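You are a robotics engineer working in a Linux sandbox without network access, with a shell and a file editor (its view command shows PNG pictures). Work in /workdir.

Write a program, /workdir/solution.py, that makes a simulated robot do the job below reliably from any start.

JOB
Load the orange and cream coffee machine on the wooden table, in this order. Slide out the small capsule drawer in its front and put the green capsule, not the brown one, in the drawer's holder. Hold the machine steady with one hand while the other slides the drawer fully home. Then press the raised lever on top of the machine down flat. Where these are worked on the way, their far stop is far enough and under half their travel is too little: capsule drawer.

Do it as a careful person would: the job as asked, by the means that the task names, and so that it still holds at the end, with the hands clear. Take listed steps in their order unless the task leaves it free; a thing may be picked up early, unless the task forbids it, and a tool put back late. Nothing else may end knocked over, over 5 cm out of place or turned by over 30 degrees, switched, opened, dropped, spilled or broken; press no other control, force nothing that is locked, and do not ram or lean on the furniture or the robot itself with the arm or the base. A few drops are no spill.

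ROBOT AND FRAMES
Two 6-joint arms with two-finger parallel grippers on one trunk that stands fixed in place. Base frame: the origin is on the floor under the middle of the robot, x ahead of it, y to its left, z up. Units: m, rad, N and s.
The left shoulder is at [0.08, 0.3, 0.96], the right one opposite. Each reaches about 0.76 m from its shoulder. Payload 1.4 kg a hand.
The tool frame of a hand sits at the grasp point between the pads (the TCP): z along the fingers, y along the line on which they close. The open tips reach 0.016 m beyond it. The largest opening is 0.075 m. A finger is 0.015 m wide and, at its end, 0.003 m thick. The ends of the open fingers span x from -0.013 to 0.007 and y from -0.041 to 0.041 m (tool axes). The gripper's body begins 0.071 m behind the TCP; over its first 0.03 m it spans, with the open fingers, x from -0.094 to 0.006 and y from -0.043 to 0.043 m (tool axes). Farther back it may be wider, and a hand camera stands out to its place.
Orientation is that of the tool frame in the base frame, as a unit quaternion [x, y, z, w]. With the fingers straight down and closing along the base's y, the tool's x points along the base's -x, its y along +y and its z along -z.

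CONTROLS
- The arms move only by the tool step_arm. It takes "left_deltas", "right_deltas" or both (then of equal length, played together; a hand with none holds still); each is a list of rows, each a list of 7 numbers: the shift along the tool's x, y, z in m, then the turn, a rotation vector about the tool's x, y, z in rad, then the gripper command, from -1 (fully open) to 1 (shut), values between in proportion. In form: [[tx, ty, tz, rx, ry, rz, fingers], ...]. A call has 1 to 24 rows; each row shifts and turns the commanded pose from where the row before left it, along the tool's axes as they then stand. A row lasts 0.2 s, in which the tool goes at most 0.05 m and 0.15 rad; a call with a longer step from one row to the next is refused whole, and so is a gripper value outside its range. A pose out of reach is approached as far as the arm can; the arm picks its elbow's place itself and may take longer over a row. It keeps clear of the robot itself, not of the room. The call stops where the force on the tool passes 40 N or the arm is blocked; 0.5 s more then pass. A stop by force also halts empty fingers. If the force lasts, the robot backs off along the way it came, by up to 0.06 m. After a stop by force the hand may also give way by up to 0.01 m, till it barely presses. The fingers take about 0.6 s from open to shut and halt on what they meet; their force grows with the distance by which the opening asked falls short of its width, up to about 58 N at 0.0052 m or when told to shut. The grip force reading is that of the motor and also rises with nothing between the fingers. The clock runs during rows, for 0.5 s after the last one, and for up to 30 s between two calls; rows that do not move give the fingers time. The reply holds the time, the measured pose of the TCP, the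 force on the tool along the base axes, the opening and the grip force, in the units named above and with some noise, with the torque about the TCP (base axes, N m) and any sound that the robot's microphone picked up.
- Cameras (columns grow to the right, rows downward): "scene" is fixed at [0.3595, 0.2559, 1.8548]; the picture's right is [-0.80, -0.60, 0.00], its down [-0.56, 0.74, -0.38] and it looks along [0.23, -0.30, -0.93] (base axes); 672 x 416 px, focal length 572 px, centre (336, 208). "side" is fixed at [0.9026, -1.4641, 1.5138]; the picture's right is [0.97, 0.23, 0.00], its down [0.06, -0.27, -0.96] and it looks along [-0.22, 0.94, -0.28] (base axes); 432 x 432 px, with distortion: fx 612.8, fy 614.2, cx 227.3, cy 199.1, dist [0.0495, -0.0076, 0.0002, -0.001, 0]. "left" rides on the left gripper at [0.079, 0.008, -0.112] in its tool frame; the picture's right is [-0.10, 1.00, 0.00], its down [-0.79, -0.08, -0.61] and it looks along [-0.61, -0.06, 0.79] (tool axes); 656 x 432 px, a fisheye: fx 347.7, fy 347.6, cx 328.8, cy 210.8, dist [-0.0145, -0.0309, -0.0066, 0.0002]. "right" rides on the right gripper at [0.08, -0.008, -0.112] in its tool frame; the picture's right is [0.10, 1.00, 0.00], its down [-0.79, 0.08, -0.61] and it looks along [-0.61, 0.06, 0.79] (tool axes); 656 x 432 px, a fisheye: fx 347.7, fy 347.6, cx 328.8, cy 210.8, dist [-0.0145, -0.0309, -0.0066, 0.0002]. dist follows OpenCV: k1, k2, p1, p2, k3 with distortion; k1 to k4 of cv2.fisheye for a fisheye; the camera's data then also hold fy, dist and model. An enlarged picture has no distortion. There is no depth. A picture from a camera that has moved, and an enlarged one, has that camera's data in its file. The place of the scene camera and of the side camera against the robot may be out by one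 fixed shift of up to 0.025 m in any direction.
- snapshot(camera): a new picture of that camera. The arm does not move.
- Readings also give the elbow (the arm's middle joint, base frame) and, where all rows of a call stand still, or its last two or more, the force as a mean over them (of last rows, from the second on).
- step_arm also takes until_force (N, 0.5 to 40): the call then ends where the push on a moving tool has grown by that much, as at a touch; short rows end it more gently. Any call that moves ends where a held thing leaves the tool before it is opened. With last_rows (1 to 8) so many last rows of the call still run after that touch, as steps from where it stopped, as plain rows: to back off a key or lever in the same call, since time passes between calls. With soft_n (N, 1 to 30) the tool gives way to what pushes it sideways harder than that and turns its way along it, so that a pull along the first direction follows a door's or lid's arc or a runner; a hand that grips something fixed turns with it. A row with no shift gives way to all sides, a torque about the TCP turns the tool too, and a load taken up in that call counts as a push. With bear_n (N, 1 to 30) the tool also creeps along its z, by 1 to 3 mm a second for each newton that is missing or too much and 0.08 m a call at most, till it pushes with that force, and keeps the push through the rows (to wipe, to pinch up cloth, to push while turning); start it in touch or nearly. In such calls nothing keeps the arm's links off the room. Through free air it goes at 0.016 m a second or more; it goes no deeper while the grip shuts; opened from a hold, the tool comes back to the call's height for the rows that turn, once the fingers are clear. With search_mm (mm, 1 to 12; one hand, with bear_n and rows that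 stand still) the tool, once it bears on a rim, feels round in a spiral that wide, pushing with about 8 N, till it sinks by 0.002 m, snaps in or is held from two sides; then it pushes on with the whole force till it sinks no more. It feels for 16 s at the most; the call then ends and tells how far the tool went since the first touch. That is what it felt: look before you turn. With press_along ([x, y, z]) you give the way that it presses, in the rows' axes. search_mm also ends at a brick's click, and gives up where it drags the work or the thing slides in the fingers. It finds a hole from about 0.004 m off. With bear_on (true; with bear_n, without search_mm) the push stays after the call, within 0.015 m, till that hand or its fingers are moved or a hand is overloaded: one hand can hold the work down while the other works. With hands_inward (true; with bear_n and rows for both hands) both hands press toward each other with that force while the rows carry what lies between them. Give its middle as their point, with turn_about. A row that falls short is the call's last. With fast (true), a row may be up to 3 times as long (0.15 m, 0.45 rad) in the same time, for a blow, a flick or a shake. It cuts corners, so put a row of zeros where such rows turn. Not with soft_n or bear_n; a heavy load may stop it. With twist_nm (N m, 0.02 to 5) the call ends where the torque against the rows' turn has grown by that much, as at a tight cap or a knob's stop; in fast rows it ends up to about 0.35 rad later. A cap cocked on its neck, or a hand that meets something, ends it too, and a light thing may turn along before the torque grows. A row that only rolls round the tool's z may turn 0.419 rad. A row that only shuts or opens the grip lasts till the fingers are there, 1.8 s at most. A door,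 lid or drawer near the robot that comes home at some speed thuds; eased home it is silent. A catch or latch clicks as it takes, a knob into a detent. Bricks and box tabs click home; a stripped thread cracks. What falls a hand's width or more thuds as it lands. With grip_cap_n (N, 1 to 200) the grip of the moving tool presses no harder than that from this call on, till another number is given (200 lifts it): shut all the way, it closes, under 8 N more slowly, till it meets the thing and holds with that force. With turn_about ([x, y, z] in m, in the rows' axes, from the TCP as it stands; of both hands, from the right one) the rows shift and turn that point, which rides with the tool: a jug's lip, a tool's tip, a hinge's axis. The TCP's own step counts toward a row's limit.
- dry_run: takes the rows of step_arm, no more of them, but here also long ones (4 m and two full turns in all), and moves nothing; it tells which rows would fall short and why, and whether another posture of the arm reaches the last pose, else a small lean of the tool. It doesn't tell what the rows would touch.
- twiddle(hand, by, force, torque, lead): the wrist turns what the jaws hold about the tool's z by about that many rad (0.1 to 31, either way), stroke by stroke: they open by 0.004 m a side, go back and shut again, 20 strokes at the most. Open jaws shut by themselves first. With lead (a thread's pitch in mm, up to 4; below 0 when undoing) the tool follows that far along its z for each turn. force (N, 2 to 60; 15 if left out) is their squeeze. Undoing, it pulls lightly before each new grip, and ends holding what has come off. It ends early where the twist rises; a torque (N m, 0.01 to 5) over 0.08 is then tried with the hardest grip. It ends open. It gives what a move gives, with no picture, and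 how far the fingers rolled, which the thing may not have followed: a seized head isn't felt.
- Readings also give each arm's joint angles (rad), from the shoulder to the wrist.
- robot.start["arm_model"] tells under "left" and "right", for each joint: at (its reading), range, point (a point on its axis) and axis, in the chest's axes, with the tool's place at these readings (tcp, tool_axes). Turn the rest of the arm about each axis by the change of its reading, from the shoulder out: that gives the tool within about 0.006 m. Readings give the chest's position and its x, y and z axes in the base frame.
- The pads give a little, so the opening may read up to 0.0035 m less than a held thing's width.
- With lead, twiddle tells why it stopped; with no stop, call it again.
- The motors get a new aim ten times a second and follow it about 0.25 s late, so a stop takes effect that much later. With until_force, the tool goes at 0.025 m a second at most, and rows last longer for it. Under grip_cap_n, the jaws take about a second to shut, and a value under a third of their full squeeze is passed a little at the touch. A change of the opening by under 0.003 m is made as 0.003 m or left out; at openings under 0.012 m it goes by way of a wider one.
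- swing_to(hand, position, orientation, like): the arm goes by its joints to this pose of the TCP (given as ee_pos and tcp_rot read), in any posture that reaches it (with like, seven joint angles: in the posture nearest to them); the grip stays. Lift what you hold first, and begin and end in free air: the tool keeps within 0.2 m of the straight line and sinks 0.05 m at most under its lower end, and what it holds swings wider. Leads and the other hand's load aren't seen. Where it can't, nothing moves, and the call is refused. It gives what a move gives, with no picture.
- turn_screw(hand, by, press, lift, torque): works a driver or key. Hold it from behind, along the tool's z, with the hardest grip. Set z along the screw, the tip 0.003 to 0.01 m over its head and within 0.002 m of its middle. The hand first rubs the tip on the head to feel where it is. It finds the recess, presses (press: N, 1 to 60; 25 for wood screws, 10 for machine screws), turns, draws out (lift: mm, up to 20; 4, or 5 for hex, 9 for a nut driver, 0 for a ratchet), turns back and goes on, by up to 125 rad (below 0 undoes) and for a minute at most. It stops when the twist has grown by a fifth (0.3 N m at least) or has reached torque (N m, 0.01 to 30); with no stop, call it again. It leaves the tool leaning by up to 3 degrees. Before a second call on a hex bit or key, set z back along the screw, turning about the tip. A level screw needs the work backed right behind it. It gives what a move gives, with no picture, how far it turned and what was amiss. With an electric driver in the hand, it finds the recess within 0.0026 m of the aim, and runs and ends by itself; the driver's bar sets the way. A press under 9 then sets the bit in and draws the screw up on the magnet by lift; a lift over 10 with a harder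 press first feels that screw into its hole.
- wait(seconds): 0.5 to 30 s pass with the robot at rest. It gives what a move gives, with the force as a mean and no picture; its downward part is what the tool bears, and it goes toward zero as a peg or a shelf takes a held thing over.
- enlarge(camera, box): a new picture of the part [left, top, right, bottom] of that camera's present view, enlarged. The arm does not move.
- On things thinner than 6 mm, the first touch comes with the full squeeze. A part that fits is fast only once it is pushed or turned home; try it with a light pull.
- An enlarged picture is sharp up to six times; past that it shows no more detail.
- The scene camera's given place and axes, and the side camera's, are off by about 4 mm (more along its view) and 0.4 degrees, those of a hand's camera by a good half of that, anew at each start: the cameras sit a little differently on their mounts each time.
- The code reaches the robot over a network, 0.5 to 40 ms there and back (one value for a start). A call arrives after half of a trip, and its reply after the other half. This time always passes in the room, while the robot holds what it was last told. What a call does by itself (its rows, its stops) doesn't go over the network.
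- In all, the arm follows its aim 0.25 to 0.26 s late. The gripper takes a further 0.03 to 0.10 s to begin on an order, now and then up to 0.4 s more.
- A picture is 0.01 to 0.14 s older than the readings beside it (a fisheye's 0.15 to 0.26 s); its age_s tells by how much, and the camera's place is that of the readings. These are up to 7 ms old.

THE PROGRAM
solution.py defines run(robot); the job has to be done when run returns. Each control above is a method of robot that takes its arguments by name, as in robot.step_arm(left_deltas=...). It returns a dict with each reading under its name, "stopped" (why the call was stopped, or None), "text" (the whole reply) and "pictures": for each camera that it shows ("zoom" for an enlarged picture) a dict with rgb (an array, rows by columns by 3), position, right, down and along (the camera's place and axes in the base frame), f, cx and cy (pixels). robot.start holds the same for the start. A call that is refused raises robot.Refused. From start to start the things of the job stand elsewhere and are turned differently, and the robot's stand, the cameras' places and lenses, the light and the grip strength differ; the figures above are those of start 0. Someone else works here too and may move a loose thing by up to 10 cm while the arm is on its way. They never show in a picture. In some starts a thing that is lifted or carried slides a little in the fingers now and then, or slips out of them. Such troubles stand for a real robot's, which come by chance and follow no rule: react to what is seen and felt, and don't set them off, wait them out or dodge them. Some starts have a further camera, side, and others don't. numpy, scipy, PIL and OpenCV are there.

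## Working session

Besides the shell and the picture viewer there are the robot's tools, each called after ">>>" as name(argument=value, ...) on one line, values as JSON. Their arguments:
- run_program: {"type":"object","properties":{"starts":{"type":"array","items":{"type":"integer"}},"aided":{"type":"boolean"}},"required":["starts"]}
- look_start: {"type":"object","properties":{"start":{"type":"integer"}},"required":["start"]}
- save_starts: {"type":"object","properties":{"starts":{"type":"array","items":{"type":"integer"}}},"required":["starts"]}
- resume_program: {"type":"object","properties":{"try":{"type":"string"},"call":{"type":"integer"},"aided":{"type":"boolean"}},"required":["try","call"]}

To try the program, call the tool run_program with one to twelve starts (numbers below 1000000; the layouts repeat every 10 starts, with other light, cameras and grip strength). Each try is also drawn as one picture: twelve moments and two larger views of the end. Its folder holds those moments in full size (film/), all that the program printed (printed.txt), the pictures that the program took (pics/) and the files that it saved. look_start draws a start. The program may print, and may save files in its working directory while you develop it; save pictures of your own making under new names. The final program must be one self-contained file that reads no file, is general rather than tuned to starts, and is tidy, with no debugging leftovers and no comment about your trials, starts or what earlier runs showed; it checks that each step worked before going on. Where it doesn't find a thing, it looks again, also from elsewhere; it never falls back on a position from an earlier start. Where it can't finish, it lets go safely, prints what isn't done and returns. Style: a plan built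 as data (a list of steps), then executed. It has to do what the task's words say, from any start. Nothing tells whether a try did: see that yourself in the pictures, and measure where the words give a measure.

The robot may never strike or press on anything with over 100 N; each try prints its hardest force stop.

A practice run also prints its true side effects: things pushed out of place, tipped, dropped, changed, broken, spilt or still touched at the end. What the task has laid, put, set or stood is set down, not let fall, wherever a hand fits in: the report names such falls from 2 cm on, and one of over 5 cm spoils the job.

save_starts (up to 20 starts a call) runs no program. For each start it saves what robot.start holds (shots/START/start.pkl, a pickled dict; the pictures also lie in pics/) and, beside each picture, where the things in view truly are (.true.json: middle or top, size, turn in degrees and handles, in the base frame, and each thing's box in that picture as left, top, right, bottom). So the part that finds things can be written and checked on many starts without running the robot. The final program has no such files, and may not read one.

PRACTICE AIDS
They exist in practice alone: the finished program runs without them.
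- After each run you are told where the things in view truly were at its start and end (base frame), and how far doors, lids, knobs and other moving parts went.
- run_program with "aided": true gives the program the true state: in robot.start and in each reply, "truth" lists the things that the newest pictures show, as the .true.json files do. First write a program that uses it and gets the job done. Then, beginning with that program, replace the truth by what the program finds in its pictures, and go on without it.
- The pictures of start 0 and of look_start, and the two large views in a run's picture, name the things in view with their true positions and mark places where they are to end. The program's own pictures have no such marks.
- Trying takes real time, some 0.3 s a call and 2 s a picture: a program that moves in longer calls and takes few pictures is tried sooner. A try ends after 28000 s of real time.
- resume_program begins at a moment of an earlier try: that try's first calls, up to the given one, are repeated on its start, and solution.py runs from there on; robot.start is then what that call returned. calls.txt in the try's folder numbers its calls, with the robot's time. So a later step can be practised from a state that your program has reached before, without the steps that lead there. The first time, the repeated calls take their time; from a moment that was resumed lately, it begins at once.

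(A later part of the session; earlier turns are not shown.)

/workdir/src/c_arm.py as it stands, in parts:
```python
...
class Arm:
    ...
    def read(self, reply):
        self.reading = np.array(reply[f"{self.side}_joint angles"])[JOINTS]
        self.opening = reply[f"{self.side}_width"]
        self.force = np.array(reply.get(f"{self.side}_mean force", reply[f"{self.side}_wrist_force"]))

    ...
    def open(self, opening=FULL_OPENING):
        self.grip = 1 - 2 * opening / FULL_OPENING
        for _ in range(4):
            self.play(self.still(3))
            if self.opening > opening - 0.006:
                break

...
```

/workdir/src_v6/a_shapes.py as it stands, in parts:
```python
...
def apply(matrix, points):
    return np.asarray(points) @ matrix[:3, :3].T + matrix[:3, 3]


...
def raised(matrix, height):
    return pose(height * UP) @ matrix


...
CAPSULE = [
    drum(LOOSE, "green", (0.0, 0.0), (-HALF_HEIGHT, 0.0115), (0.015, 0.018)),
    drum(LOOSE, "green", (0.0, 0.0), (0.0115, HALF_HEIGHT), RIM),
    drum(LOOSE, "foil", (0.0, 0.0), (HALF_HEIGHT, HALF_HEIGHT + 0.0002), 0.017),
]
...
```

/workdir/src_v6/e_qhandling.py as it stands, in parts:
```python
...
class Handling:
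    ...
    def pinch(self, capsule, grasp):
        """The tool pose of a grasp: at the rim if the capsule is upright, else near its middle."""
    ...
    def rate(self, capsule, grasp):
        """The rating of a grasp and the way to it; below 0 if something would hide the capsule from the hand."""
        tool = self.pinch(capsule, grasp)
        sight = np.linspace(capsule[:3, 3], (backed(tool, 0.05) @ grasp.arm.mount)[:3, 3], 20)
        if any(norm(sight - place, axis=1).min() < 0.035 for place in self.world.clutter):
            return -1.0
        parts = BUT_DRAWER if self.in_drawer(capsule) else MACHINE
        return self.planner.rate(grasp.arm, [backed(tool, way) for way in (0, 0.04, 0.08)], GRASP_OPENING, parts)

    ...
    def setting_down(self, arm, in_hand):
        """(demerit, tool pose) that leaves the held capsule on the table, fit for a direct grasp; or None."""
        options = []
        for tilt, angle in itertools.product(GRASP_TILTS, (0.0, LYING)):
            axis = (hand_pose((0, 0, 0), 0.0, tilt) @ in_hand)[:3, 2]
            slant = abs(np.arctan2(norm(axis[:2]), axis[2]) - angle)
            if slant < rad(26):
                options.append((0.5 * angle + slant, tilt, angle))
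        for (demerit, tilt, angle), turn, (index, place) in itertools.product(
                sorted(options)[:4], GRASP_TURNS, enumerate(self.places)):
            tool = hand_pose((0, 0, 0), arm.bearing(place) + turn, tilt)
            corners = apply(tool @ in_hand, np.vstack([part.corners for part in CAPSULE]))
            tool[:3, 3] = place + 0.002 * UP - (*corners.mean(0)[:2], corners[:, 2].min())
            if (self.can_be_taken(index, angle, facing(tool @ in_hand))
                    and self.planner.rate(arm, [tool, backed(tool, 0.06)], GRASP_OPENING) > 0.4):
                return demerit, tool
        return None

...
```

```bash
cd /workdir && awk '/> set_down/{n++} n>=2' runs/058_start3010/log.txt | cut -c1-230 | sed -n 8,110p
```

```text
  #96 t139.6 l n3  uvz [307.9 -71.9   7.8] F(uvz) [ 2.6 -2.1  1.8] w 0.0378  
  #97 t140.5 l n2  uvz [306.5 -72.7   4.7] F(uvz) [ 3.  -2.1  1.5] w 0.0378  
  #98 t141.5 l n2  uvz [306.9 -72.1   5.9] F(uvz) [ 3.4 -1.6 -0.3] w 0.0378  
  #99 t142.8 l n3  uvz [304.5 -71.6   7.8] F(uvz) [ 0.8 -0.6  0.3] w 0.0580  
  #100 t144.2 l n4  uvz [304.5 -71.6   7.8] F(uvz) [0.1 0.3 0.1] w 0.0580  
  #101 t145.3 l n3  uvz [304.5 -71.6   7.8] F(uvz) [-0.1 -0.   0.3] w 0.0580  
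  #102 t147.3 l n7  uvz [296.9 -24.4  80.2] F(uvz) [ 2.5 -2.8 -0.2] w 0.0580  
  #103 t148.6 l n3  uvz [297.3 -24.2  79.9] F(uvz) [-0.  -0.5  0.2] w 0.0750  
> find_capsule
> clear_hands
  #104 t153.5 l n20  uvz [ 452.2 -269.7  239.5] F(uvz) [-0.7  0.5 -1. ] w 0.0750  
  #105 pic scene C=[0.411,0.165,0.766]/78
  #106 pic scene
     capsule overlap 0.61 (next 0.59) xyz [0.413 0.176 0.769] uvz [303.1 -88.4  14.6] axis [-0.036  0.984  0.177]
> take_capsule
     grasp left heading 0 (-102) tilt -35 lean 45 cpu 1 clutter [[1.0, -0.12, 0.78], [0.51, -0.23, 0.78]]
> survey left
  #107 t158.1 l n12  uvz [308.9  -3.4 259.8] F(uvz) [ 2.5 -3.1 -2.2] w 0.0750  
  #108 pic left
     machine fit n 130 share 0.65 s 0.0675 lev 54.6 corr [ 0.  -0.  -0.2]
  #109 t160.8 l n3  uvz [307.5  -2.9 260.3] F(uvz) [ 2.1 -2.3 -1.9] w 0.0570  
  #110 t171.2 l n19  uvz [302.9 -38.3  93. ] F(uvz) [ 4.6 -3.7  0.5] w 0.0570  
  #111 pic left
     capsule overlap 0.54 (next 0.46) xyz [0.397 0.171 0.762] uvz [317.1 -80.3   7.5] axis [-0.077  0.981  0.177]
     grasp left heading 0 (-97) tilt 0 lean 80 cpu 2 clutter [[1.0, -0.12, 0.78], [0.51, -0.23, 0.78]]
  #112 t176.2 l n8  uvz [315.  -77.8  99.7] F(uvz) [ 1.1 -0.9 -1.9] w 0.0570  
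  #113 pic left
     capsule overlap 0.80 (next 0.60) xyz [0.408 0.166 0.752] uvz [305.2 -77.6  -2.4] axis [-0.005  0.98   0.198]
     no grasp
!! take_capsule there is no room to take the capsule
Could not pick up the green capsule: there is no room to take the capsule.
> let_go
  #114 t180.8 l n2  uvz [318.3 -78.1  99.8] F(uvz) [ 2.9 -1.4  0.6] w 0.0570  
  #115 t182.2 l n3  uvz [317.9 -77.2  99.9] F(uvz) [ 3.5 -1.5 -0. ] w 0.0750  
  #116 t183.3 l n3  uvz [320.8 -78.1 137.2] F(uvz) [-0.2 -0.6 -1. ] w 0.0750  
  #117 t184.3 r n2  uvz [300.5 482.4 247.1] F(uvz) [ 1.4 -0.8 -2.4] w 0.0750  
> clear_hands
  #118 t188.5 l n18  uvz [ 447.  -272.2  246.8] F(uvz) [-2.   0.1  2.1] w 0.0750  
> find_machine
  #119 pic scene
  #120 pic scene
     machine fit n 141 share 0.73 s 0.0678 lev 54.5 corr [ 15.6 -21.9  44. ]
     machine fit n 135 share 0.70 s 0.0677 lev 54.4 corr [ 34.  -17.7  92.5]
     machine fit n 140 share 0.73 s 0.0678 lev 54.5 corr [16.2 -9.5 43.9]
> overview 
> clear_hands
  #121 pic scene
     machine fit n 129 share 0.67 s 0.0682 lev 54.5 corr [ 0.2 -0.3  0.8]
> release_machine
> overview 
> clear_hands
  #122 pic scene
     machine fit n 138 share 0.72 s 0.0683 lev 54.5 corr [0.2 0.  0.3]
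> find_capsule
> clear_hands
  #123 pic scene
  #124 pic scene
     capsule overlap 0.60 (next 0.60) xyz [0.412 0.177 0.77 ] uvz [304.1 -84.9  14.6] axis [-0.046  0.983  0.175]
> take_capsule
     grasp left heading 0 (-102) tilt -35 lean 45 cpu 1 clutter [[1.0, -0.12, 0.78], [0.51, -0.23, 0.78]]
> survey left
  #125 t194.4 l n11  uvz [301.4 -42.5 258. ] F(uvz) [ 2.7 -1.2 -1.7] w 0.0750  
  #126 pic left
     machine fit n 80 share 0.49 s 0.0689 lev 54.5 corr [ 3.5 -2.1 -2.9]
     machine REfit n 85 share 0.52 s 0.0690 lev 54.5 corr [ 4.  -2.3 -2.7]
     machine REfit n 86 share 0.53 s 0.0690 lev 54.5 corr [ 3.9 -2.1 -2.8]
  #127 t198.3 l n3  uvz [303.  -43.2 257.3] F(uvz) [ 2.4 -1.  -1.7] w 0.0570  
  #128 t205.8 l n18  uvz [304.9 -34.6  92.4] F(uvz) [ 4.1 -3.3  0.3] w 0.0570  
  #129 pic left
     capsule overlap 0.52 (next 0.47) xyz [0.396 0.175 0.762] uvz [320.6 -80.2   7.3] axis [-0.094  0.98   0.175]
     grasp left heading 0 (-96) tilt 0 lean 80 cpu 2 clutter [[1.0, -0.12, 0.78], [0.51, -0.23, 0.78]]
  #130 t210.7 l n8  uvz [315.6 -74.2 100.3] F(uvz) [-0.5  1.9  0.3] w 0.0570  
  #131 pic left
     capsule overlap 0.69 (next 0.60) xyz [0.404 0.169 0.753] uvz [311.3 -76.7  -1.4] axis [-0.021  0.982  0.186]
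     no grasp
!! take_capsule there is no room to take the capsule
Could not pick up the green capsule: there is no room to take the capsule.
> let_go
  #132 t215.1 l n2  uvz [319.  -75.5  98.2] F(uvz) [ 2.7 -0.6  0.5] w 0.0570  
  #133 t216.4 l n3  uvz [318.6 -74.6  98.4] F(uvz) [ 0.7 -0.3  0.7] w 0.0750  
  #134 t217.6 l n3  uvz [323.  -76.7 134.6] F(uvz) [-0.8 -0.1 -2.9] w 0.0750  
  #135 t218.5 r n2  uvz [292.6 485.2 251.6] F(uvz) [ 2.2 -1.  -3.3] w 0.0750  
> clear_hands
  #136 t222.7 l n18  uvz [ 452.5 -267.   248.4] F(uvz) [-1.6  0.4  2. ] w 0.0750  
> find_machine
  #137 pic scene
  #138 pic scene
     machine fit n 136 share 0.70 s 0.0685 lev 54.5 corr [ 16.  -22.4  44.7]
     machine fit n 129 share 0.67 s 0.0685 lev 54.4 corr [ 34.4 -18.4  93.5]
     machine fit n 136 share 0.70 s 0.0685 lev 54.5 corr [ 16.6 -10.1  44.7]
> overview 
> clear_hands
  #139 pic scene
     machine fit n 130 share 0.68 s 0.0683 lev 54.5 corr [-0.1 -0.   0.5]
> release_machine
> overview 
> clear_hands
  #140 pic scene
     machine fit n 140 share 0.73 s 0.0683 lev 54.5 corr [0.1 0.  0.1]
> find_capsule
> clear_hands
  #141 pic scene
  #142 pic scene
```

```bash
cd /workdir && awk '/> set_down/{n++} n>=2' runs/058_start3676/log.txt | cut -c1-230 | sed -n 8,75p; grep -n "C=\[0.46" runs/058_start3676/log.txt | cut -c1-200; sed -n '/def look_for_capsule/,/^    def [a-z_]*(self.*XXX/p' src/d_world.py; sed -n '/def best_capsule/,/def look_for_capsule/p' src/d_world.py
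```

```text
  #92 t142.0 r n3  uvz [322.  153.8  10.8] F(uvz) [ 3.6 -1.   6.5] w 0.0381   err [  0  33   6 -45  17   3]
  #93 t143.1 r n3  uvz [322.2 153.4  12.7] F(uvz) [ 0.4  1.6 -0.2] w 0.0381  
  #94 t144.4 r n3  uvz [322.3 153.4  12.7] F(uvz) [ 2.1 -1.2  0.6] w 0.0580  
  #95 t145.7 r n4  uvz [322.2 153.4  12.7] F(uvz) [ 2.2 -0.9  0.4] w 0.0580  
  #96 t146.8 r n3  uvz [321.6 153.7  12.9] F(uvz) [ 2.  -0.9  0.8] w 0.0580  
  #97 t148.8 r n7  uvz [322.8 200.5  79.4] F(uvz) [-2.6 -0.2 -1.7] w 0.0580  
  #98 t150.1 r n3  uvz [322.5 200.7  80.3] F(uvz) [-3.2  1.7 -1.8] w 0.0750  
> find_capsule
> clear_hands
  #99 t153.2 r n13  uvz [441.  290.  245.7] F(uvz) [-1.7  0.7  1.4] w 0.0750  
  #100 pic scene C=[0.381,-0.204,0.766]/78 C=[0.461,-0.237,0.765]/0
  #101 pic scene
     capsule overlap 0.68 (next 0.67) xyz [ 0.38  -0.203  0.769] uvz [312.2 139.3  13.7] axis [0.094 0.98  0.176]
> take_capsule
     grasp right heading 0 (-78) tilt -35 lean 45 cpu 1 clutter [[0.94, -0.14, 0.78], [0.46, -0.24, 0.78]]
> survey right
  #102 t158.1 r n13  uvz [313.6  -2.1 257.6] F(uvz) [ 2.6  2.8 -1.6] w 0.0750  
  #103 pic right
     machine fit n 138 share 0.70 s 0.0680 lev 54.8 corr [ 0.3 -1.2  0.4]
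  #104 t160.9 r n3  uvz [313.3  -3.1 257.9] F(uvz) [ 2.1  2.  -1.9] w 0.0571  
  #105 t164.9 r n17  uvz [315.1 192.7  93.4] F(uvz) [ 3.  -2.1  0.3] w 0.0571  
  #106 pic right
     capsule overlap 0.64 (next 0.60) xyz [ 0.367 -0.206  0.758] uvz [325.1 137.9   3.1] axis [0.07  0.98  0.188]
     no grasp
!! take_capsule there is no room to take the capsule
Could not pick up the green capsule: there is no room to take the capsule.
> let_go
  #107 t169.6 r n2  uvz [314.5 192.7  93.7] F(uvz) [-0.4  0.8  0.8] w 0.0571  
  #108 t170.9 r n3  uvz [314.1 192.8  93.4] F(uvz) [-2.3  1.5 -0.2] w 0.0750  
  #109 t172.0 r n3  uvz [316.5 215.3 125.1] F(uvz) [-0.4  0.1 -2.2] w 0.0750  
  #110 t172.9 l n2  uvz [ 208.  -443.3  244.5] F(uvz) [ 0.9 -0.9  0.4] w 0.0750  
> clear_hands
  #111 t176.1 r n13  uvz [440.1 290.4 247.8] F(uvz) [-2.5  0.6  2. ] w 0.0750  
> find_machine
  #112 pic scene
  #113 pic scene
     machine fit n 122 share 0.82 s 0.0682 lev 54.8 corr [-2.2  1.1 -5.3]
     machine fit n 110 share 0.74 s 0.0683 lev 54.6 corr [ 8.5 -1.6 85.7]
     machine fit n 114 share 0.77 s 0.0684 lev 54.7 corr [ 5.  -1.  40.7]
> overview 
> clear_hands
  #114 pic scene
     machine fit n 119 share 0.79 s 0.0691 lev 54.8 corr [ 0.   0.1 -0.6]
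> release_machine
> overview 
> clear_hands
  #115 pic scene
     machine fit n 119 share 0.79 s 0.0691 lev 54.8 corr [-0.  -0.1  0.1]
> find_capsule
> clear_hands
  #116 pic scene
  #117 pic scene
     capsule overlap 0.66 (next 0.63) xyz [ 0.378 -0.203  0.77 ] uvz [314.5 138.1  14.4] axis [0.041 0.985 0.17 ]
> take_capsule
     grasp right heading 0 (-74) tilt -35 lean 45 cpu 1 clutter [[0.94, -0.14, 0.78], [0.46, -0.24, 0.78]]
> survey right
  #118 t182.2 r n11  uvz [303.8  40.6 256.9] F(uvz) [ 3.8  0.6 -1.9] w 0.0750  
  #119 pic right
     machine fit n 93 share 0.60 s 0.0694 lev 54.8 corr [ 3.1  0.9 -1.6]
     machine REfit n 96 share 0.61 s 0.0694 lev 54.8 corr [ 3.2  1.  -1.5]
  #120 t185.1 r n3  uvz [305.9  40.7 257. ] F(uvz) [ 2.7  1.2 -1.9] w 0.0571  
  #121 t189.7 r n20  uvz [317.6 189.5  94.3] F(uvz) [ 4.4 -3.   1.9] w 0.0571  
  #122 pic right
     capsule overlap 0.70 (next 0.57) xyz [ 0.365 -0.205  0.758] uvz [327.9 135.    4.7] axis [0.099 0.977 0.189]
     no grasp
!! take_capsule there is no room to take the capsule
Could not pick up the green capsule: there is no room to take the capsule.
> let_go
155:  #100 pic scene C=[0.381,-0.204,0.766]/78 C=[0.461,-0.237,0.765]/0
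    def look_for_capsule(self, camera, point, radius):
        """The green capsule's pose on a level support about this point, or None."""
        view = self.view(camera, point, radius)
        eye = view.eye(self.value)
        green = ((view.maps[GREEN] > GREENISH) & view.free).astype(np.uint8)
        count, labels = cv2.connectedComponents(cv2.dilate(green, np.ones((7, 7), np.uint8)))
        spots = []
        for label in range(1, count):
            middle, size = cv2.minEnclosingCircle(np.argwhere(labels == label)[:, ::-1].astype(np.float32))
            ray = eye[:3, :3] @ view.rays(np.array([middle]))[0]
            by_level, by_size = (point[2] - eye[2, 3]) / ray[2], 0.0225 * view.focal / size
            weight = 1 / (1 + (0.1 * by_size * ray[2] / 0.008) ** 2)
            place = eye[:3, 3] + ray * (weight * by_size + (1 - weight) * by_level)
            if 0.5 < by_level / by_size < 1.8 and norm(place - point) < 1.5 * radius:
                spots.append((green[labels == label].sum(), *place))
        if not spots:
            return None
        return self.best_capsule(view, [(pose(max(spots)[1:]) @ rest, doubts) for rest, doubts in RESTING])
    def best_capsule(self, view, guesses):
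        """The capsule's pose from the best of these (guess, doubts), also tried nearer and farther; or None."""
        def best_of(trials):
            return max(((*self.fit_capsule(view, *trial), trial[1]) for trial in trials), key=lambda result: result[1])

        found, _, doubts = best_of(guesses)
        sight = found[:3, 3] - view.eye(self.value)[:3, 3]
        steps = (0, -0.008, 0.008) if norm(sight) < 0.4 else (0,)
        found, overlap, _ = best_of((pose(step * sight / norm(sight)) @ found, doubts) for step in steps)
        return found if overlap > 0.45 else None

    def look_for_capsule(self, camera, point, radius):
```

```bash
cd /workdir && grep -n "CAPSULE\b" src/*.py | cut -c1-170; python3 - <<'EOF'
p='src/e_qhandling.py'; s=open(p).read()
old='''        tool = self.pinch(capsule, grasp)
        sight ='''
assert s.count(old)==1
s=s.replace(old,'''        sunk = self.world.value[2] - apply(capsule, CAPSULE_CORNERS)[:, 2].min()
        capsule = raised(capsule, max(0.0, sunk))   # the arm's readings can make it seem to lie below the table's top
        tool = self.pinch(capsule, grasp)
        sight =''')
old='''apply(tool @ in_hand, np.vstack([part.corners for part in CAPSULE]))'''
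assert s.count(old)==1
s=s.replace(old,'apply(tool @ in_hand, CAPSULE_CORNERS)')
open(p,'w').write(s)
EOF
sed -n 1,30p src/e_qhandling.py
```

```text
src/a_shapes.py:154:CAPSULE = [
src/d_world.py:250:        parts = CAPSULE + [part for part in MACHINE if part.group != LEVER]
src/e_qhandling.py:146:            corners = apply(tool @ in_hand, np.vstack([part.corners for part in CAPSULE]))


PINCH = np.array([-0.003, 0.0, 0.005])   # the middle of the pads, in the tool's frame
GRASP_OPENING = 0.058
GRASP_TILTS = rad([45, 35, 25, 12, 0, -12, -24, -35])
GRASP_TURNS = rad(sorted(range(-105, 106, 15), key=abs))
LYING = rad(78)                          # of a lying capsule's axis from upright
SEATING_SLANTS = rad([0, 5, 10])         # a flatter hand reaches farther
BUT_DRAWER = [part for part in MACHINE if part.group != DRAWER]

# The heading of a grasp counts from the axis of a lying capsule, else from the base's x.
Grasp = namedtuple("Grasp", "arm heading tilt")


def lies(capsule):
    return abs(capsule[2, 2]) < 0.7


def facing(capsule):
    return np.arctan2(capsule[1, 2], capsule[0, 2]) if lies(capsule) else 0.0


def lean_of(in_hand):
    """The tilt of the hand at which the held capsule is upright."""
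    return np.arctan2(-in_hand[0, 2], -in_hand[2, 2])


class Handling:
    """Plans how the capsule gets to the holder: directly, or by way of a place on the table."""
```

```bash
cd /workdir && sed -i 's/^BUT_DRAWER = .*/&\nCAPSULE_CORNERS = np.vstack([part.corners for part in CAPSULE])/' src/e_qhandling.py && sh dev/mk.sh dev/dbg.py dev/setdown2.py && diff <(cat src/[a-z]_*.py) final_v6.py
```

```text
521,530d520
<     def lower(self, goal, step=0.006):
<         """Go down to this pose and on in small steps until the hand is held up from below, and ease off there."""
<         self.move(goal, shift=step, touching=True)
<         for depth in step * np.arange(1, 6):
<             height = self.tool[2, 3]
<             self.move(raised(goal, -depth), shift=step, touching=True)
<             if height - self.tool[2, 3] < 0.4 * step:
<                 break
<         self.relax()
< 
939d928
< CAPSULE_CORNERS = np.vstack([part.corners for part in CAPSULE])
1026,1027d1014
<         sunk = self.world.value[2] - apply(capsule, CAPSULE_CORNERS)[:, 2].min()
<         capsule = raised(capsule, max(0.0, sunk))   # the arm's readings can make it seem to lie below the table's top
1078c1065
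<             corners = apply(tool @ in_hand, CAPSULE_CORNERS)
---
>             corners = apply(tool @ in_hand, np.vstack([part.corners for part in CAPSULE]))
1405c1392
<         arm.lower(tool)
---
>         arm.move(tool, shift=0.006)
```

>>> run_program(starts=[3010,3676,3909,3343,3121,3232,3454,3565], aided=true)

```text
start 3010: the program ran to its end; ended at 204 s after 141 calls; force stops 0; side effects: none; picture: runs/059_start3010/film.png
truly, at the start (base frame, m): capsule drawer middle [0.576, 0.042, 0.924], slid to 0.0 (shut 0.0, open 0.072); coffee capsule middle [0.506, -0.181, 0.764], turned -28.0 degrees; capsule holder top [0.599, 0.037, 0.924], turned -103.0 degrees; capsule coffee machine middle [0.687, 0.017, 0.871], turned -103.0 degrees; piercing lever middle [0.66, 0.023, 1.079], turned to 54.3 degrees (shut 0.0, open 55.0); crumb of crust middle [0.428, 0.244, 0.753], turned -46.0 degrees; crumb of crust middle [0.405, 0.228, 0.751], turned 22.0 degrees; crumb of crust middle [0.45, 0.224, 0.752], turned -113.0 degrees; crumb of crust middle [0.475, 0.24, 0.752], turned 180.0 degrees; coffee capsule middle [0.5, -0.24, 0.764], turned -180.0 degrees; napkin middle [0.477, 0.387, 0.751], its own corners [[0.62, 0.525, 0.751], [0.36, 0.532, 0.753], [0.345, 0.266, 0.751], [0.605, 0.259, 0.752]], 100% lying open; short coffee button middle [0.606, 0.075, 0.995], slid to -0.0 (shut 0.0, open 0.002); mandarin middle [0.708, 0.27, 0.779], turned 180.0 degrees; fruit bowl middle [0.75, 0.27, 0.779], turned -180.0 degrees; long coffee button middle [0.588, -0.001, 0.995], slid to -0.0 (shut 0.0, open 0.002); mandarin middle [0.763, 0.242, 0.778], turned 180.0 degrees
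truly, at the end (base frame, m): capsule drawer middle [0.508, 0.057, 0.924], slid to 0.0694 (shut 0.0, open 0.072); coffee capsule middle [0.527, 0.053, 0.939], turned 12.0 degrees; capsule holder top [0.531, 0.051, 0.924], turned -103.0 degrees; capsule coffee machine middle [0.687, 0.016, 0.871], turned -103.0 degrees; piercing lever middle [0.66, 0.022, 1.079], turned to 54.4 degrees (shut 0.0, open 55.0); short coffee button middle [0.605, 0.075, 0.995], slid to -0.0 (shut 0.0, open 0.002); long coffee button middle [0.588, -0.001, 0.995], slid to -0.0 (shut 0.0, open 0.002); crumb of crust middle [0.405, 0.228, 0.751], turned 22.0 degrees; crumb of crust middle [0.45, 0.224, 0.752], turned -113.0 degrees; crumb of crust middle [0.428, 0.244, 0.753], turned -46.0 degrees; crumb of crust middle [0.475, 0.24, 0.752], turned 180.0 degrees; coffee capsule middle [0.5, -0.24, 0.764], turned -180.0 degrees; napkin middle [0.477, 0.387, 0.751], its own corners [[0.62, 0.525, 0.751], [0.36, 0.532, 0.753], [0.345, 0.266, 0.751], [0.605, 0.259, 0.752]], 100% lying open; mandarin middle [0.708, 0.27, 0.779], turned 180.0 degrees
truly, parts that move: capsule drawer slides from 0 (shut) to 72 (open) mm: 0 at the start, 0 to 69.4 on the way, 69.4 at the end; piercing lever turns from 0 (shut) to 55 (open) degrees: 54.3 at the start, 54.3 to 54.4 on the way, 54.4 at the end; short coffee button slides from 0 (shut) to 2 (open) mm: -0 at the start, -0 to -0 on the way, -0 at the end; long coffee button slides from 0 (shut) to 2 (open) mm: -0 at the start, -0 to -0 on the way, -0 at the end
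miss -9.7 lean 12 touch right Fz 0.6 ([0.397, -0.1, 0.765], 'tilt', 0, 'foot', 0.75)
    open right Fz -0.3 ([0.397, -0.1, 0.765], 'tilt', 0, 'foot', 0.75)
miss -26.0 lean 35 touch left Fz 0.4 ([0.423, 0.16, 0.769], 'tilt', 74, 'foot', 0.74)
    open left Fz 0.2 ([0.421, 0.155, 0.766], 'tilt', 78, 'foot', 0.737)
#137 Done: the capsule is in, the drawer is home and the lever is flat.

start 3676: the program ran to its end; ended at 194 s after 133 calls; force stops 0; side effects: none; picture: runs/059_start3676/film.png
truly, at the start (base frame, m): capsule drawer middle [0.528, -0.011, 0.924], slid to 0.0001 (shut 0.0, open 0.072); coffee capsule middle [0.459, -0.163, 0.764], turned -139.0 degrees; capsule holder top [0.551, -0.003, 0.924], turned -72.0 degrees; capsule coffee machine middle [0.637, 0.025, 0.871], turned -72.0 degrees; piercing lever middle [0.611, 0.016, 1.079], turned to 54.3 degrees (shut 0.0, open 55.0); coffee capsule middle [0.45, -0.24, 0.764], turned -180.0 degrees; crumb of crust middle [0.378, 0.244, 0.753], turned -46.0 degrees; crumb of crust middle [0.425, 0.24, 0.752], turned 180.0 degrees; crumb of crust middle [0.4, 0.224, 0.752], turned -113.0 degrees; crumb of crust middle [0.355, 0.228, 0.751], turned 22.0 degrees; napkin middle [0.427, 0.387, 0.751], its own corners [[0.57, 0.525, 0.751], [0.31, 0.532, 0.753], [0.295, 0.266, 0.751], [0.555, 0.259, 0.752]], 100% lying open; mandarin middle [0.658, 0.27, 0.779], turned 180.0 degrees; short coffee button middle [0.537, 0.033, 0.995], slid to -0.0 (shut 0.0, open 0.002); fruit bowl middle [0.7, 0.27, 0.779], turned -180.0 degrees; long coffee button middle [0.561, -0.041, 0.995], slid to -0.0 (shut 0.0, open 0.002); mandarin middle [0.713, 0.242, 0.778], turned 180.0 degrees
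truly, at the end (base frame, m): capsule drawer middle [0.464, -0.031, 0.924], slid to 0.0681 (shut 0.0, open 0.072); coffee capsule middle [0.485, -0.027, 0.939], turned -117.0 degrees; capsule holder top [0.486, -0.024, 0.924], turned -72.0 degrees; capsule coffee machine middle [0.637, 0.025, 0.871], turned -72.0 degrees; piercing lever middle [0.611, 0.016, 1.079], turned to 54.4 degrees (shut 0.0, open 55.0); long coffee button middle [0.561, -0.041, 0.995], slid to -0.0 (shut 0.0, open 0.002); short coffee button middle [0.537, 0.033, 0.995], slid to -0.0 (shut 0.0, open 0.002); napkin middle [0.427, 0.387, 0.751], its own corners [[0.57, 0.525, 0.751], [0.31, 0.532, 0.753], [0.295, 0.266, 0.751], [0.555, 0.259, 0.752]], 100% lying open; crumb of crust middle [0.378, 0.244, 0.753], turned -46.0 degrees; crumb of crust middle [0.355, 0.228, 0.751], turned 22.0 degrees; crumb of crust middle [0.4, 0.224, 0.752], turned -113.0 degrees; crumb of crust middle [0.425, 0.24, 0.752], turned 180.0 degrees; coffee capsule middle [0.45, -0.241, 0.765], turned -180.0 degrees; mandarin middle [0.658, 0.27, 0.779], turned 180.0 degrees
truly, parts that move: capsule drawer slides from 0 (shut) to 72 (open) mm: 0.1 at the start, 0 to 68.7 on the way, 68.1 at the end; piercing lever turns from 0 (shut) to 55 (open) degrees: 54.3 at the start, 54.3 to 54.4 on the way, 54.4 at the end; short coffee button slides from 0 (shut) to 2 (open) mm: -0 at the start, -0 to -0 on the way, -0 at the end; long coffee button slides from 0 (shut) to 2 (open) mm: -0 at the start, -0 to -0 on the way, -0 at the end
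miss -4.4 lean 12 touch right Fz 0.1 ([0.344, 0.098, 0.765], 'tilt', 1, 'foot', 0.75)
    open right Fz -0.0 ([0.344, 0.098, 0.765], 'tilt', 0, 'foot', 0.75)
miss -9.2 lean 25 touch right Fz 0.5 ([0.377, -0.205, 0.771], 'tilt', 69, 'foot', 0.742)
    open right Fz 0.1 ([0.379, -0.212, 0.766], 'tilt', 78, 'foot', 0.737)
#129 Done: the capsule is in, the drawer is home and the lever is flat.

start 3909: the program ran to its end; ended at 187 s after 131 calls; force stops 0; side effects: none; picture: runs/059_start3909/film.png
truly, at the start (base frame, m): capsule drawer middle [0.517, 0.012, 0.924], slid to 0.0001 (shut 0.0, open 0.072); coffee capsule middle [0.385, -0.064, 0.764], turned -62.0 degrees; capsule holder top [0.54, 0.006, 0.924], turned -105.0 degrees; capsule coffee machine middle [0.627, -0.018, 0.871], turned -105.0 degrees; piercing lever middle [0.6, -0.01, 1.079], turned to 54.3 degrees (shut 0.0, open 55.0); coffee capsule middle [0.4, -0.24, 0.764], turned -180.0 degrees; crumb of crust middle [0.375, 0.24, 0.752], turned 180.0 degrees; napkin middle [0.377, 0.387, 0.751], its own corners [[0.52, 0.525, 0.751], [0.26, 0.532, 0.753], [0.245, 0.266, 0.751], [0.505, 0.259, 0.752]], 100% lying open; crumb of crust middle [0.328, 0.244, 0.753], turned -46.0 degrees; crumb of crust middle [0.35, 0.224, 0.752], turned -113.0 degrees; crumb of crust middle [0.305, 0.228, 0.751], turned 22.0 degrees; mandarin middle [0.608, 0.27, 0.779], turned 180.0 degrees; fruit bowl middle [0.65, 0.27, 0.779], turned -180.0 degrees; mandarin middle [0.663, 0.242, 0.778], turned 180.0 degrees; mandarin middle [0.672, 0.299, 0.779], turned -179.0 degrees; long coffee button middle [0.528, -0.031, 0.995], slid to -0.0 (shut 0.0, open 0.002)
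truly, at the end (base frame, m): capsule drawer middle [0.45, 0.031, 0.924], slid to 0.0696 (shut 0.0, open 0.072); coffee capsule middle [0.469, 0.025, 0.939], turned 66.0 degrees; capsule holder top [0.473, 0.025, 0.924], turned -105.0 degrees; capsule coffee machine middle [0.627, -0.017, 0.871], turned -105.0 degrees; piercing lever middle [0.601, -0.01, 1.079], turned to 54.4 degrees (shut 0.0, open 55.0); short coffee button middle [0.548, 0.045, 0.995], slid to -0.0 (shut 0.0, open 0.002); long coffee button middle [0.528, -0.031, 0.995], slid to -0.0 (shut 0.0, open 0.002); coffee capsule middle [0.4, -0.24, 0.764], turned -180.0 degrees; crumb of crust middle [0.35, 0.224, 0.752], turned -113.0 degrees; crumb of crust middle [0.305, 0.228, 0.751], turned 22.0 degrees; crumb of crust middle [0.328, 0.244, 0.753], turned -46.0 degrees; crumb of crust middle [0.375, 0.24, 0.752], turned 180.0 degrees; napkin middle [0.377, 0.387, 0.751], its own corners [[0.52, 0.525, 0.751], [0.26, 0.532, 0.753], [0.245, 0.266, 0.751], [0.505, 0.259, 0.752]], 100% lying open; mandarin middle [0.608, 0.27, 0.779], turned 180.0 degrees; mandarin middle [0.663, 0.242, 0.778], turned 180.0 degrees
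truly, parts that move: capsule drawer slides from 0 (shut) to 72 (open) mm: 0.1 at the start, 0 to 70.1 on the way, 69.6 at the end; piercing lever turns from 0 (shut) to 55 (open) degrees: 54.3 at the start, 54.3 to 54.4 on the way, 54.4 at the end; long coffee button slides from 0 (shut) to 2 (open) mm: -0 at the start, -0 to -0 on the way, -0 at the end; short coffee button slides from 0 (shut) to 2 (open) mm: -0 at the start, -0 to -0 on the way, -0 at the end
miss 0.8 lean 0 touch right Fz 1.3 ([0.384, -0.149, 0.765], 'tilt', 0, 'foot', 0.75)
    open right Fz 0.2 ([0.384, -0.149, 0.765], 'tilt', 0, 'foot', 0.75)
miss -7.9 lean 36 touch left Fz 0.1 ([0.319, 0.215, 0.767], 'tilt', 80, 'foot', 0.745)
    open left Fz -0.2 ([0.322, 0.215, 0.766], 'tilt', 78, 'foot', 0.741)
#127 Done: the capsule is in, the drawer is home and the lever is flat.

start 3343: the program ran to its end; ended at 286 s after 218 calls; force stops 0; side effects: capsule green on the floor; picture: runs/059_start3343/film.png
truly, at the start (base frame, m): capsule drawer middle [0.59, -0.011, 0.924], slid to 0.0001 (shut 0.0, open 0.072); coffee capsule middle [0.447, 0.048, 0.764], turned -90.0 degrees; capsule holder top [0.613, -0.013, 0.924], turned -95.0 degrees; capsule coffee machine middle [0.704, -0.021, 0.871], turned -95.0 degrees; piercing lever middle [0.676, -0.019, 1.079], turned to 54.3 degrees (shut 0.0, open 55.0); coffee capsule middle [0.396, -0.028, 0.764], turned 135.0 degrees; long coffee button middle [0.608, -0.052, 0.995], slid to -0.0 (shut 0.0, open 0.002); tea towel middle [0.572, -0.573, 1.037], its own corners [[0.661, -0.478, 0.911], [0.473, -0.657, 0.913], [0.491, -0.667, 0.918], [0.67, -0.483, 0.921]], 6% lying open; short coffee button middle [0.615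, 0.026, 0.995], slid to -0.0 (shut 0.0, open 0.002); capsule coffee machine plug middle [0.807, -0.31, 0.771], turned 134.0 degrees
truly, at the end (base frame, m): 
truly, parts that move: capsule drawer slides from 0 (shut) to 72 (open) mm: 0.1 at the start, 0 to 68.8 on the way, 68.8 at the end; piercing lever turns from 0 (shut) to 55 (open) degrees: 54.3 at the start, 54.3 to 54.4 on the way, 54.4 at the end; long coffee button slides from 0 (shut) to 2 (open) mm: -0 at the start, -0 to -0 on the way, -0 at the end; short coffee button slides from 0 (shut) to 2 (open) mm: -0 at the start, -0 to -0 on the way, -0 at the end; radio tuning knob turns from 0 (shut) to 270 (open) degrees: 0 at the start, 0 to 0 on the way, 0 at the end
miss -5.9 lean 47 touch left Fz 0.4 ([0.474, 0.2, 0.765], 'tilt', 0, 'foot', 0.75)
    open left Fz -0.1 ([0.475, 0.2, 0.765], 'tilt', 0, 'foot', 0.75)
miss -2.6 lean 35 touch right Fz 0.8 ([0.466, -0.106, 0.769], 'tilt', 79, 'foot', 0.741)
    open right Fz 0.5 ([0.466, -0.104, 0.766], 'tilt', 78, 'foot', 0.738)
#113 Could not pick up the green capsule: the right arm stopped in row 9 (right hand): the held thing left the tool; the commanded pose is now the measured one.
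#150 Could not find the green capsule: the green capsule is not to be seen.
#181 Could not find the green capsule: the green capsule is not to be seen.
#212 Could not find the green capsule: the green capsule is not to be seen.
#214 Not done: find the green capsule; fetch the capsule from under the drawer; pick up the green capsule; put the capsule in the holder

start 3121: the program ran to its end; ended at 200 s after 138 calls; force stops 0; side effects: none; picture: runs/059_start3121/film.png
truly, at the start (base frame, m): capsule drawer middle [0.56, -0.018, 0.924], slid to 0.0001 (shut 0.0, open 0.072); coffee capsule middle [0.419, -0.075, 0.764], turned -150.0 degrees; capsule holder top [0.582, -0.009, 0.924], turned -69.0 degrees; capsule coffee machine middle [0.667, 0.023, 0.871], turned -69.0 degrees; piercing lever middle [0.641, 0.013, 1.079], turned to 54.3 degrees (shut 0.0, open 55.0); coffee capsule middle [0.4, -0.24, 0.764], turned -180.0 degrees; crumb of crust middle [0.375, 0.24, 0.752], turned 180.0 degrees; crumb of crust middle [0.328, 0.244, 0.753], turned -46.0 degrees; crumb of crust middle [0.35, 0.224, 0.752], turned -113.0 degrees; napkin middle [0.377, 0.387, 0.751], its own corners [[0.52, 0.525, 0.751], [0.26, 0.532, 0.753], [0.245, 0.266, 0.751], [0.505, 0.259, 0.752]], 100% lying open; crumb of crust middle [0.305, 0.228, 0.751], turned 22.0 degrees; mandarin middle [0.608, 0.27, 0.779], turned 180.0 degrees; fruit bowl middle [0.65, 0.27, 0.779], turned -180.0 degrees; mandarin middle [0.663, 0.242, 0.778], turned 180.0 degrees; mandarin middle [0.672, 0.299, 0.779], turned -179.0 degrees; baguette middle [0.65, 0.48, 0.776], turned 180.0 degrees
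truly, at the end (base frame, m): capsule drawer middle [0.494, -0.043, 0.924], slid to 0.0712 (shut 0.0, open 0.072); coffee capsule middle [0.511, -0.035, 0.939], turned -82.0 degrees; capsule holder top [0.516, -0.035, 0.924], turned -69.0 degrees; capsule coffee machine middle [0.667, 0.023, 0.871], turned -69.0 degrees; piercing lever middle [0.641, 0.013, 1.079], turned to 54.4 degrees (shut 0.0, open 55.0); short coffee button middle [0.567, 0.026, 0.995], slid to -0.0 (shut 0.0, open 0.002); long coffee button middle [0.594, -0.047, 0.995], slid to -0.0 (shut 0.0, open 0.002); napkin middle [0.377, 0.387, 0.751], its own corners [[0.52, 0.525, 0.751], [0.26, 0.532, 0.753], [0.245, 0.266, 0.751], [0.505, 0.259, 0.752]], 100% lying open; crumb of crust middle [0.328, 0.244, 0.753], turned -46.0 degrees; crumb of crust middle [0.375, 0.24, 0.752], turned 180.0 degrees; crumb of crust middle [0.305, 0.228, 0.751], turned 22.0 degrees; crumb of crust middle [0.35, 0.224, 0.752], turned -113.0 degrees; coffee capsule middle [0.4, -0.24, 0.764], turned -180.0 degrees; mandarin middle [0.608, 0.27, 0.779], turned 180.0 degrees; baguette middle [0.65, 0.48, 0.776], turned 180.0 degrees; fruit bowl middle [0.65, 0.27, 0.779], turned -180.0 degrees
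truly, parts that move: capsule drawer slides from 0 (shut) to 72 (open) mm: 0.1 at the start, 0 to 71.7 on the way, 71.2 at the end; piercing lever turns from 0 (shut) to 55 (open) degrees: 54.3 at the start, 54.3 to 54.4 on the way, 54.4 at the end; long coffee button slides from 0 (shut) to 2 (open) mm: -0 at the start, -0 to -0 on the way, -0 at the end; short coffee button slides from 0 (shut) to 2 (open) mm: -0 at the start, -0 to -0 on the way, -0 at the end; radio tuning knob turns from 0 (shut) to 270 (open) degrees: 0 at the start, 0 to 0 on the way, 0 at the end; radio volume knob turns from 0 (shut) to 270 (open) degrees: 0 at the start, 0 to 0 on the way, 0 at the end
miss 10.0 lean 48 touch right Fz 0.0 ([0.384, 0.135, 0.765], 'tilt', 0, 'foot', 0.75)
    open right Fz 0.3 ([0.384, 0.135, 0.765], 'tilt', 0, 'foot', 0.75)
miss 7.5 lean 36 touch right Fz 1.9 ([0.309, -0.103, 0.766], 'tilt', 78, 'foot', 0.738)
    open right Fz 1.0 ([0.311, -0.103, 0.766], 'tilt', 78, 'foot', 0.739)
#134 Done: the capsule is in, the drawer is home and the lever is flat.

start 3232: the program ran to its end; ended at 148 s after 96 calls; force stops 0; side effects: none; picture: runs/059_start3232/film.png
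truly, at the start (base frame, m): capsule drawer middle [0.488, 0.03, 0.924], slid to 0.0001 (shut 0.0, open 0.072); coffee capsule middle [0.355, -0.065, 0.764], turned -158.0 degrees; capsule holder top [0.511, 0.03, 0.924], turned -90.0 degrees; capsule coffee machine middle [0.602, 0.03, 0.871], turned -90.0 degrees; piercing lever middle [0.575, 0.03, 1.079], turned to 54.4 degrees (shut 0.0, open 55.0); coffee capsule middle [0.35, -0.24, 0.764], turned -180.0 degrees; crumb of crust middle [0.325, 0.24, 0.752], turned 180.0 degrees; napkin middle [0.327, 0.387, 0.751], its own corners [[0.47, 0.525, 0.751], [0.21, 0.532, 0.753], [0.195, 0.266, 0.751], [0.455, 0.259, 0.752]], 100% lying open; crumb of crust middle [0.3, 0.224, 0.752], turned -113.0 degrees; crumb of crust middle [0.278, 0.244, 0.753], turned -46.0 degrees; mandarin middle [0.558, 0.27, 0.779], turned 180.0 degrees; crumb of crust middle [0.255, 0.228, 0.751], turned 22.0 degrees; fruit bowl middle [0.6, 0.27, 0.779], turned -180.0 degrees; mandarin middle [0.613, 0.242, 0.778], turned 180.0 degrees; mandarin middle [0.622, 0.299, 0.779], turned -179.0 degrees; short coffee button middle [0.51, 0.069, 0.995], slid to -0.0 (shut 0.0, open 0.002)
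truly, at the end (base frame, m): capsule drawer middle [0.417, 0.03, 0.924], slid to 0.0706 (shut 0.0, open 0.072); coffee capsule middle [0.437, 0.027, 0.939], turned 149.0 degrees; capsule holder top [0.441, 0.03, 0.924], turned -90.0 degrees; capsule coffee machine middle [0.602, 0.03, 0.871], turned -90.0 degrees; piercing lever middle [0.575, 0.03, 1.079], turned to 54.4 degrees (shut 0.0, open 55.0); short coffee button middle [0.51, 0.069, 0.995], slid to -0.0 (shut 0.0, open 0.002); long coffee button middle [0.509, -0.009, 0.995], slid to -0.0 (shut 0.0, open 0.002); coffee capsule middle [0.35, -0.24, 0.764], turned -180.0 degrees; crumb of crust middle [0.3, 0.224, 0.752], turned -113.0 degrees; crumb of crust middle [0.255, 0.228, 0.751], turned 22.0 degrees; crumb of crust middle [0.325, 0.24, 0.752], turned 180.0 degrees; crumb of crust middle [0.278, 0.244, 0.753], turned -46.0 degrees; mandarin middle [0.558, 0.27, 0.779], turned 180.0 degrees; napkin middle [0.327, 0.387, 0.751], its own corners [[0.47, 0.525, 0.751], [0.21, 0.532, 0.753], [0.195, 0.266, 0.751], [0.455, 0.259, 0.752]], 100% lying open; mandarin middle [0.613, 0.242, 0.778], turned 180.0 degrees; fruit bowl middle [0.6, 0.27, 0.779], turned -180.0 degrees
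truly, parts that move: capsule drawer slides from 0 (shut) to 72 (open) mm: 0.1 at the start, 0 to 72 on the way, 70.6 at the end; piercing lever turns from 0 (shut) to 55 (open) degrees: 54.4 at the start, 54.4 to 54.4 on the way, 54.4 at the end; short coffee button slides from 0 (shut) to 2 (open) mm: -0 at the start, -0 to -0 on the way, -0 at the end; long coffee button slides from 0 (shut) to 2 (open) mm: -0 at the start, -0 to -0 on the way, -0 at the end
#54 Could not pick up the green capsule: the right hand is held up 0.017 m from its place.
#96 Done: the capsule is in, the drawer is home and the lever is flat.

start 3454: the program ran to its end; ended at 220 s after 146 calls; force stops 0; side effects: none; picture: runs/059_start3454/film.png
truly, at the start (base frame, m): capsule drawer middle [0.521, -0.111, 0.924], slid to 0.0001 (shut 0.0, open 0.072); coffee capsule middle [0.397, -0.132, 0.764], turned -99.0 degrees; capsule holder top [0.539, -0.097, 0.924], turned -52.0 degrees; capsule coffee machine middle [0.611, -0.041, 0.871], turned -52.0 degrees; piercing lever middle [0.589, -0.058, 1.079], turned to 54.3 degrees (shut 0.0, open 55.0); coffee capsule middle [0.4, -0.24, 0.764], turned -180.0 degrees; crumb of crust middle [0.375, 0.24, 0.752], turned 180.0 degrees; crumb of crust middle [0.328, 0.244, 0.753], turned -46.0 degrees; crumb of crust middle [0.35, 0.224, 0.752], turned -113.0 degrees; napkin middle [0.377, 0.387, 0.751], its own corners [[0.52, 0.525, 0.751], [0.26, 0.532, 0.753], [0.245, 0.266, 0.751], [0.505, 0.259, 0.752]], 100% lying open; crumb of crust middle [0.305, 0.228, 0.751], turned 22.0 degrees; mandarin middle [0.608, 0.27, 0.779], turned 180.0 degrees; long coffee button middle [0.562, -0.128, 0.995],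 slid to -0.0 (shut 0.0, open 0.002); fruit bowl middle [0.65, 0.27, 0.779], turned -180.0 degrees; short coffee button middle [0.514, -0.067, 0.995], slid to -0.0 (shut 0.0, open 0.002); mandarin middle [0.663, 0.242, 0.778], turned 180.0 degrees
truly, at the end (base frame, m): capsule drawer middle [0.468, -0.152, 0.924], slid to 0.067 (shut 0.0, open 0.072); coffee capsule middle [0.487, -0.137, 0.939], turned 11.0 degrees; capsule holder top [0.486, -0.137, 0.924], turned -52.0 degrees; capsule coffee machine middle [0.61, -0.041, 0.871], turned -52.0 degrees; piercing lever middle [0.589, -0.057, 1.079], turned to 54.4 degrees (shut 0.0, open 55.0); long coffee button middle [0.562, -0.128, 0.995], slid to -0.0 (shut 0.0, open 0.002); short coffee button middle [0.514, -0.067, 0.995], slid to -0.0 (shut 0.0, open 0.002); coffee capsule middle [0.4, -0.24, 0.764], turned -180.0 degrees; napkin middle [0.377, 0.387, 0.751], its own corners [[0.52, 0.525, 0.751], [0.26, 0.532, 0.753], [0.245, 0.266, 0.751], [0.505, 0.259, 0.752]], 100% lying open; crumb of crust middle [0.328, 0.244, 0.753], turned -46.0 degrees; crumb of crust middle [0.305, 0.228, 0.751], turned 22.0 degrees; crumb of crust middle [0.375, 0.24, 0.752], turned 180.0 degrees; crumb of crust middle [0.35, 0.224, 0.752], turned -113.0 degrees; mandarin middle [0.608, 0.27, 0.779], turned 180.0 degrees; baguette middle [0.65, 0.48, 0.776], turned 180.0 degrees; fruit bowl middle [0.65, 0.27, 0.779], turned -180.0 degrees
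truly, parts that move: capsule drawer slides from 0 (shut) to 72 (open) mm: 0.1 at the start, 0 to 69.1 on the way, 67 at the end; piercing lever turns from 0 (shut) to 55 (open) degrees: 54.3 at the start, 54.3 to 54.4 on the way, 54.4 at the end; long coffee button slides from 0 (shut) to 2 (open) mm: -0 at the start, -0 to -0 on the way, -0 at the end; short coffee button slides from 0 (shut) to 2 (open) mm: -0 at the start, -0 to -0 on the way, -0 at the end
miss -9.8 lean 47 touch right Fz 0.3 ([0.331, 0.104, 0.765], 'tilt', 0, 'foot', 0.75)
    open right Fz -0.0 ([0.331, 0.104, 0.765], 'tilt', 0, 'foot', 0.75)
miss -16.9 lean 35 touch right Fz -1.4 ([0.343, -0.059, 0.766], 'tilt', 78, 'foot', 0.737)
    open right Fz -0.3 ([0.346, -0.057, 0.766], 'tilt', 78, 'foot', 0.738)
#142 Done: the capsule is in, the drawer is home and the lever is flat.

start 3565: the program ran to its end; ended at 190 s after 134 calls; force stops 0; side effects: none; picture: runs/059_start3565/film.png
truly, at the start (base frame, m): capsule drawer middle [0.537, 0.102, 0.924], slid to 0.0001 (shut 0.0, open 0.072); coffee capsule middle [0.385, -0.022, 0.764], turned -61.0 degrees; capsule holder top [0.56, 0.105, 0.924], turned -83.0 degrees; capsule coffee machine middle [0.65, 0.116, 0.871], turned -83.0 degrees; piercing lever middle [0.623, 0.113, 1.079], turned to 54.4 degrees (shut 0.0, open 55.0); crumb of crust middle [0.375, 0.34, 0.752], turned 180.0 degrees; crumb of crust middle [0.35, 0.324, 0.752], turned -113.0 degrees; crumb of crust middle [0.328, 0.344, 0.753], turned -46.0 degrees; crumb of crust middle [0.305, 0.328, 0.751], turned 22.0 degrees; coffee capsule middle [0.4, -0.14, 0.764], turned -180.0 degrees; napkin middle [0.377, 0.487, 0.751], its own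 corners [[0.52, 0.625, 0.751], [0.26, 0.632, 0.753], [0.245, 0.366, 0.751], [0.505, 0.359, 0.752]], 100% lying open; short coffee button middle [0.553, 0.143, 0.995], slid to -0.0 (shut 0.0, open 0.002); mandarin middle [0.608, 0.37, 0.779], turned 180.0 degrees; fruit bowl middle [0.65, 0.37, 0.779], turned -180.0 degrees; mandarin middle [0.663, 0.342, 0.778], turned 180.0 degrees; long coffee button middle [0.563, 0.066, 0.995], slid to -0.0 (shut 0.0, open 0.002)
truly, at the end (base frame, m): capsule drawer middle [0.469, 0.094, 0.924], slid to 0.0678 (shut 0.0, open 0.072); coffee capsule middle [0.489, 0.094, 0.939], turned 2.0 degrees; capsule holder top [0.493, 0.097, 0.924], turned -83.0 degrees; capsule coffee machine middle [0.65, 0.117, 0.871], turned -83.0 degrees; piercing lever middle [0.623, 0.113, 1.079], turned to 54.4 degrees (shut 0.0, open 55.0); long coffee button middle [0.563, 0.066, 0.995], slid to -0.0 (shut 0.0, open 0.002); short coffee button middle [0.553, 0.144, 0.995], slid to -0.0 (shut 0.0, open 0.002); coffee capsule middle [0.4, -0.14, 0.764], turned -180.0 degrees; crumb of crust middle [0.35, 0.324, 0.752], turned -113.0 degrees; crumb of crust middle [0.305, 0.328, 0.751], turned 22.0 degrees; crumb of crust middle [0.375, 0.34, 0.752], turned 180.0 degrees; crumb of crust middle [0.328, 0.344, 0.753], turned -46.0 degrees
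truly, parts that move: capsule drawer slides from 0 (shut) to 72 (open) mm: 0.1 at the start, 0 to 69.5 on the way, 67.8 at the end; piercing lever turns from 0 (shut) to 55 (open) degrees: 54.4 at the start, 54.4 to 54.4 on the way, 54.4 at the end; short coffee button slides from 0 (shut) to 2 (open) mm: -0 at the start, -0 to -0 on the way, -0 at the end; long coffee button slides from 0 (shut) to 2 (open) mm: -0 at the start, -0 to -0 on the way, -0 at the end
miss 0.2 lean 12 touch left Fz 0.1 ([0.352, -0.114, 0.765], 'tilt', 1, 'foot', 0.75)
    open left Fz -0.2 ([0.352, -0.114, 0.765], 'tilt', 0, 'foot', 0.75)
miss -5.5 lean 36 touch left Fz -1.1 ([0.347, 0.273, 0.766], 'tilt', 78, 'foot', 0.74)
    open left Fz -0.3 ([0.344, 0.274, 0.766], 'tilt', 78, 'foot', 0.743)
#130 Done: the capsule is in, the drawer is home and the lever is flat.
```

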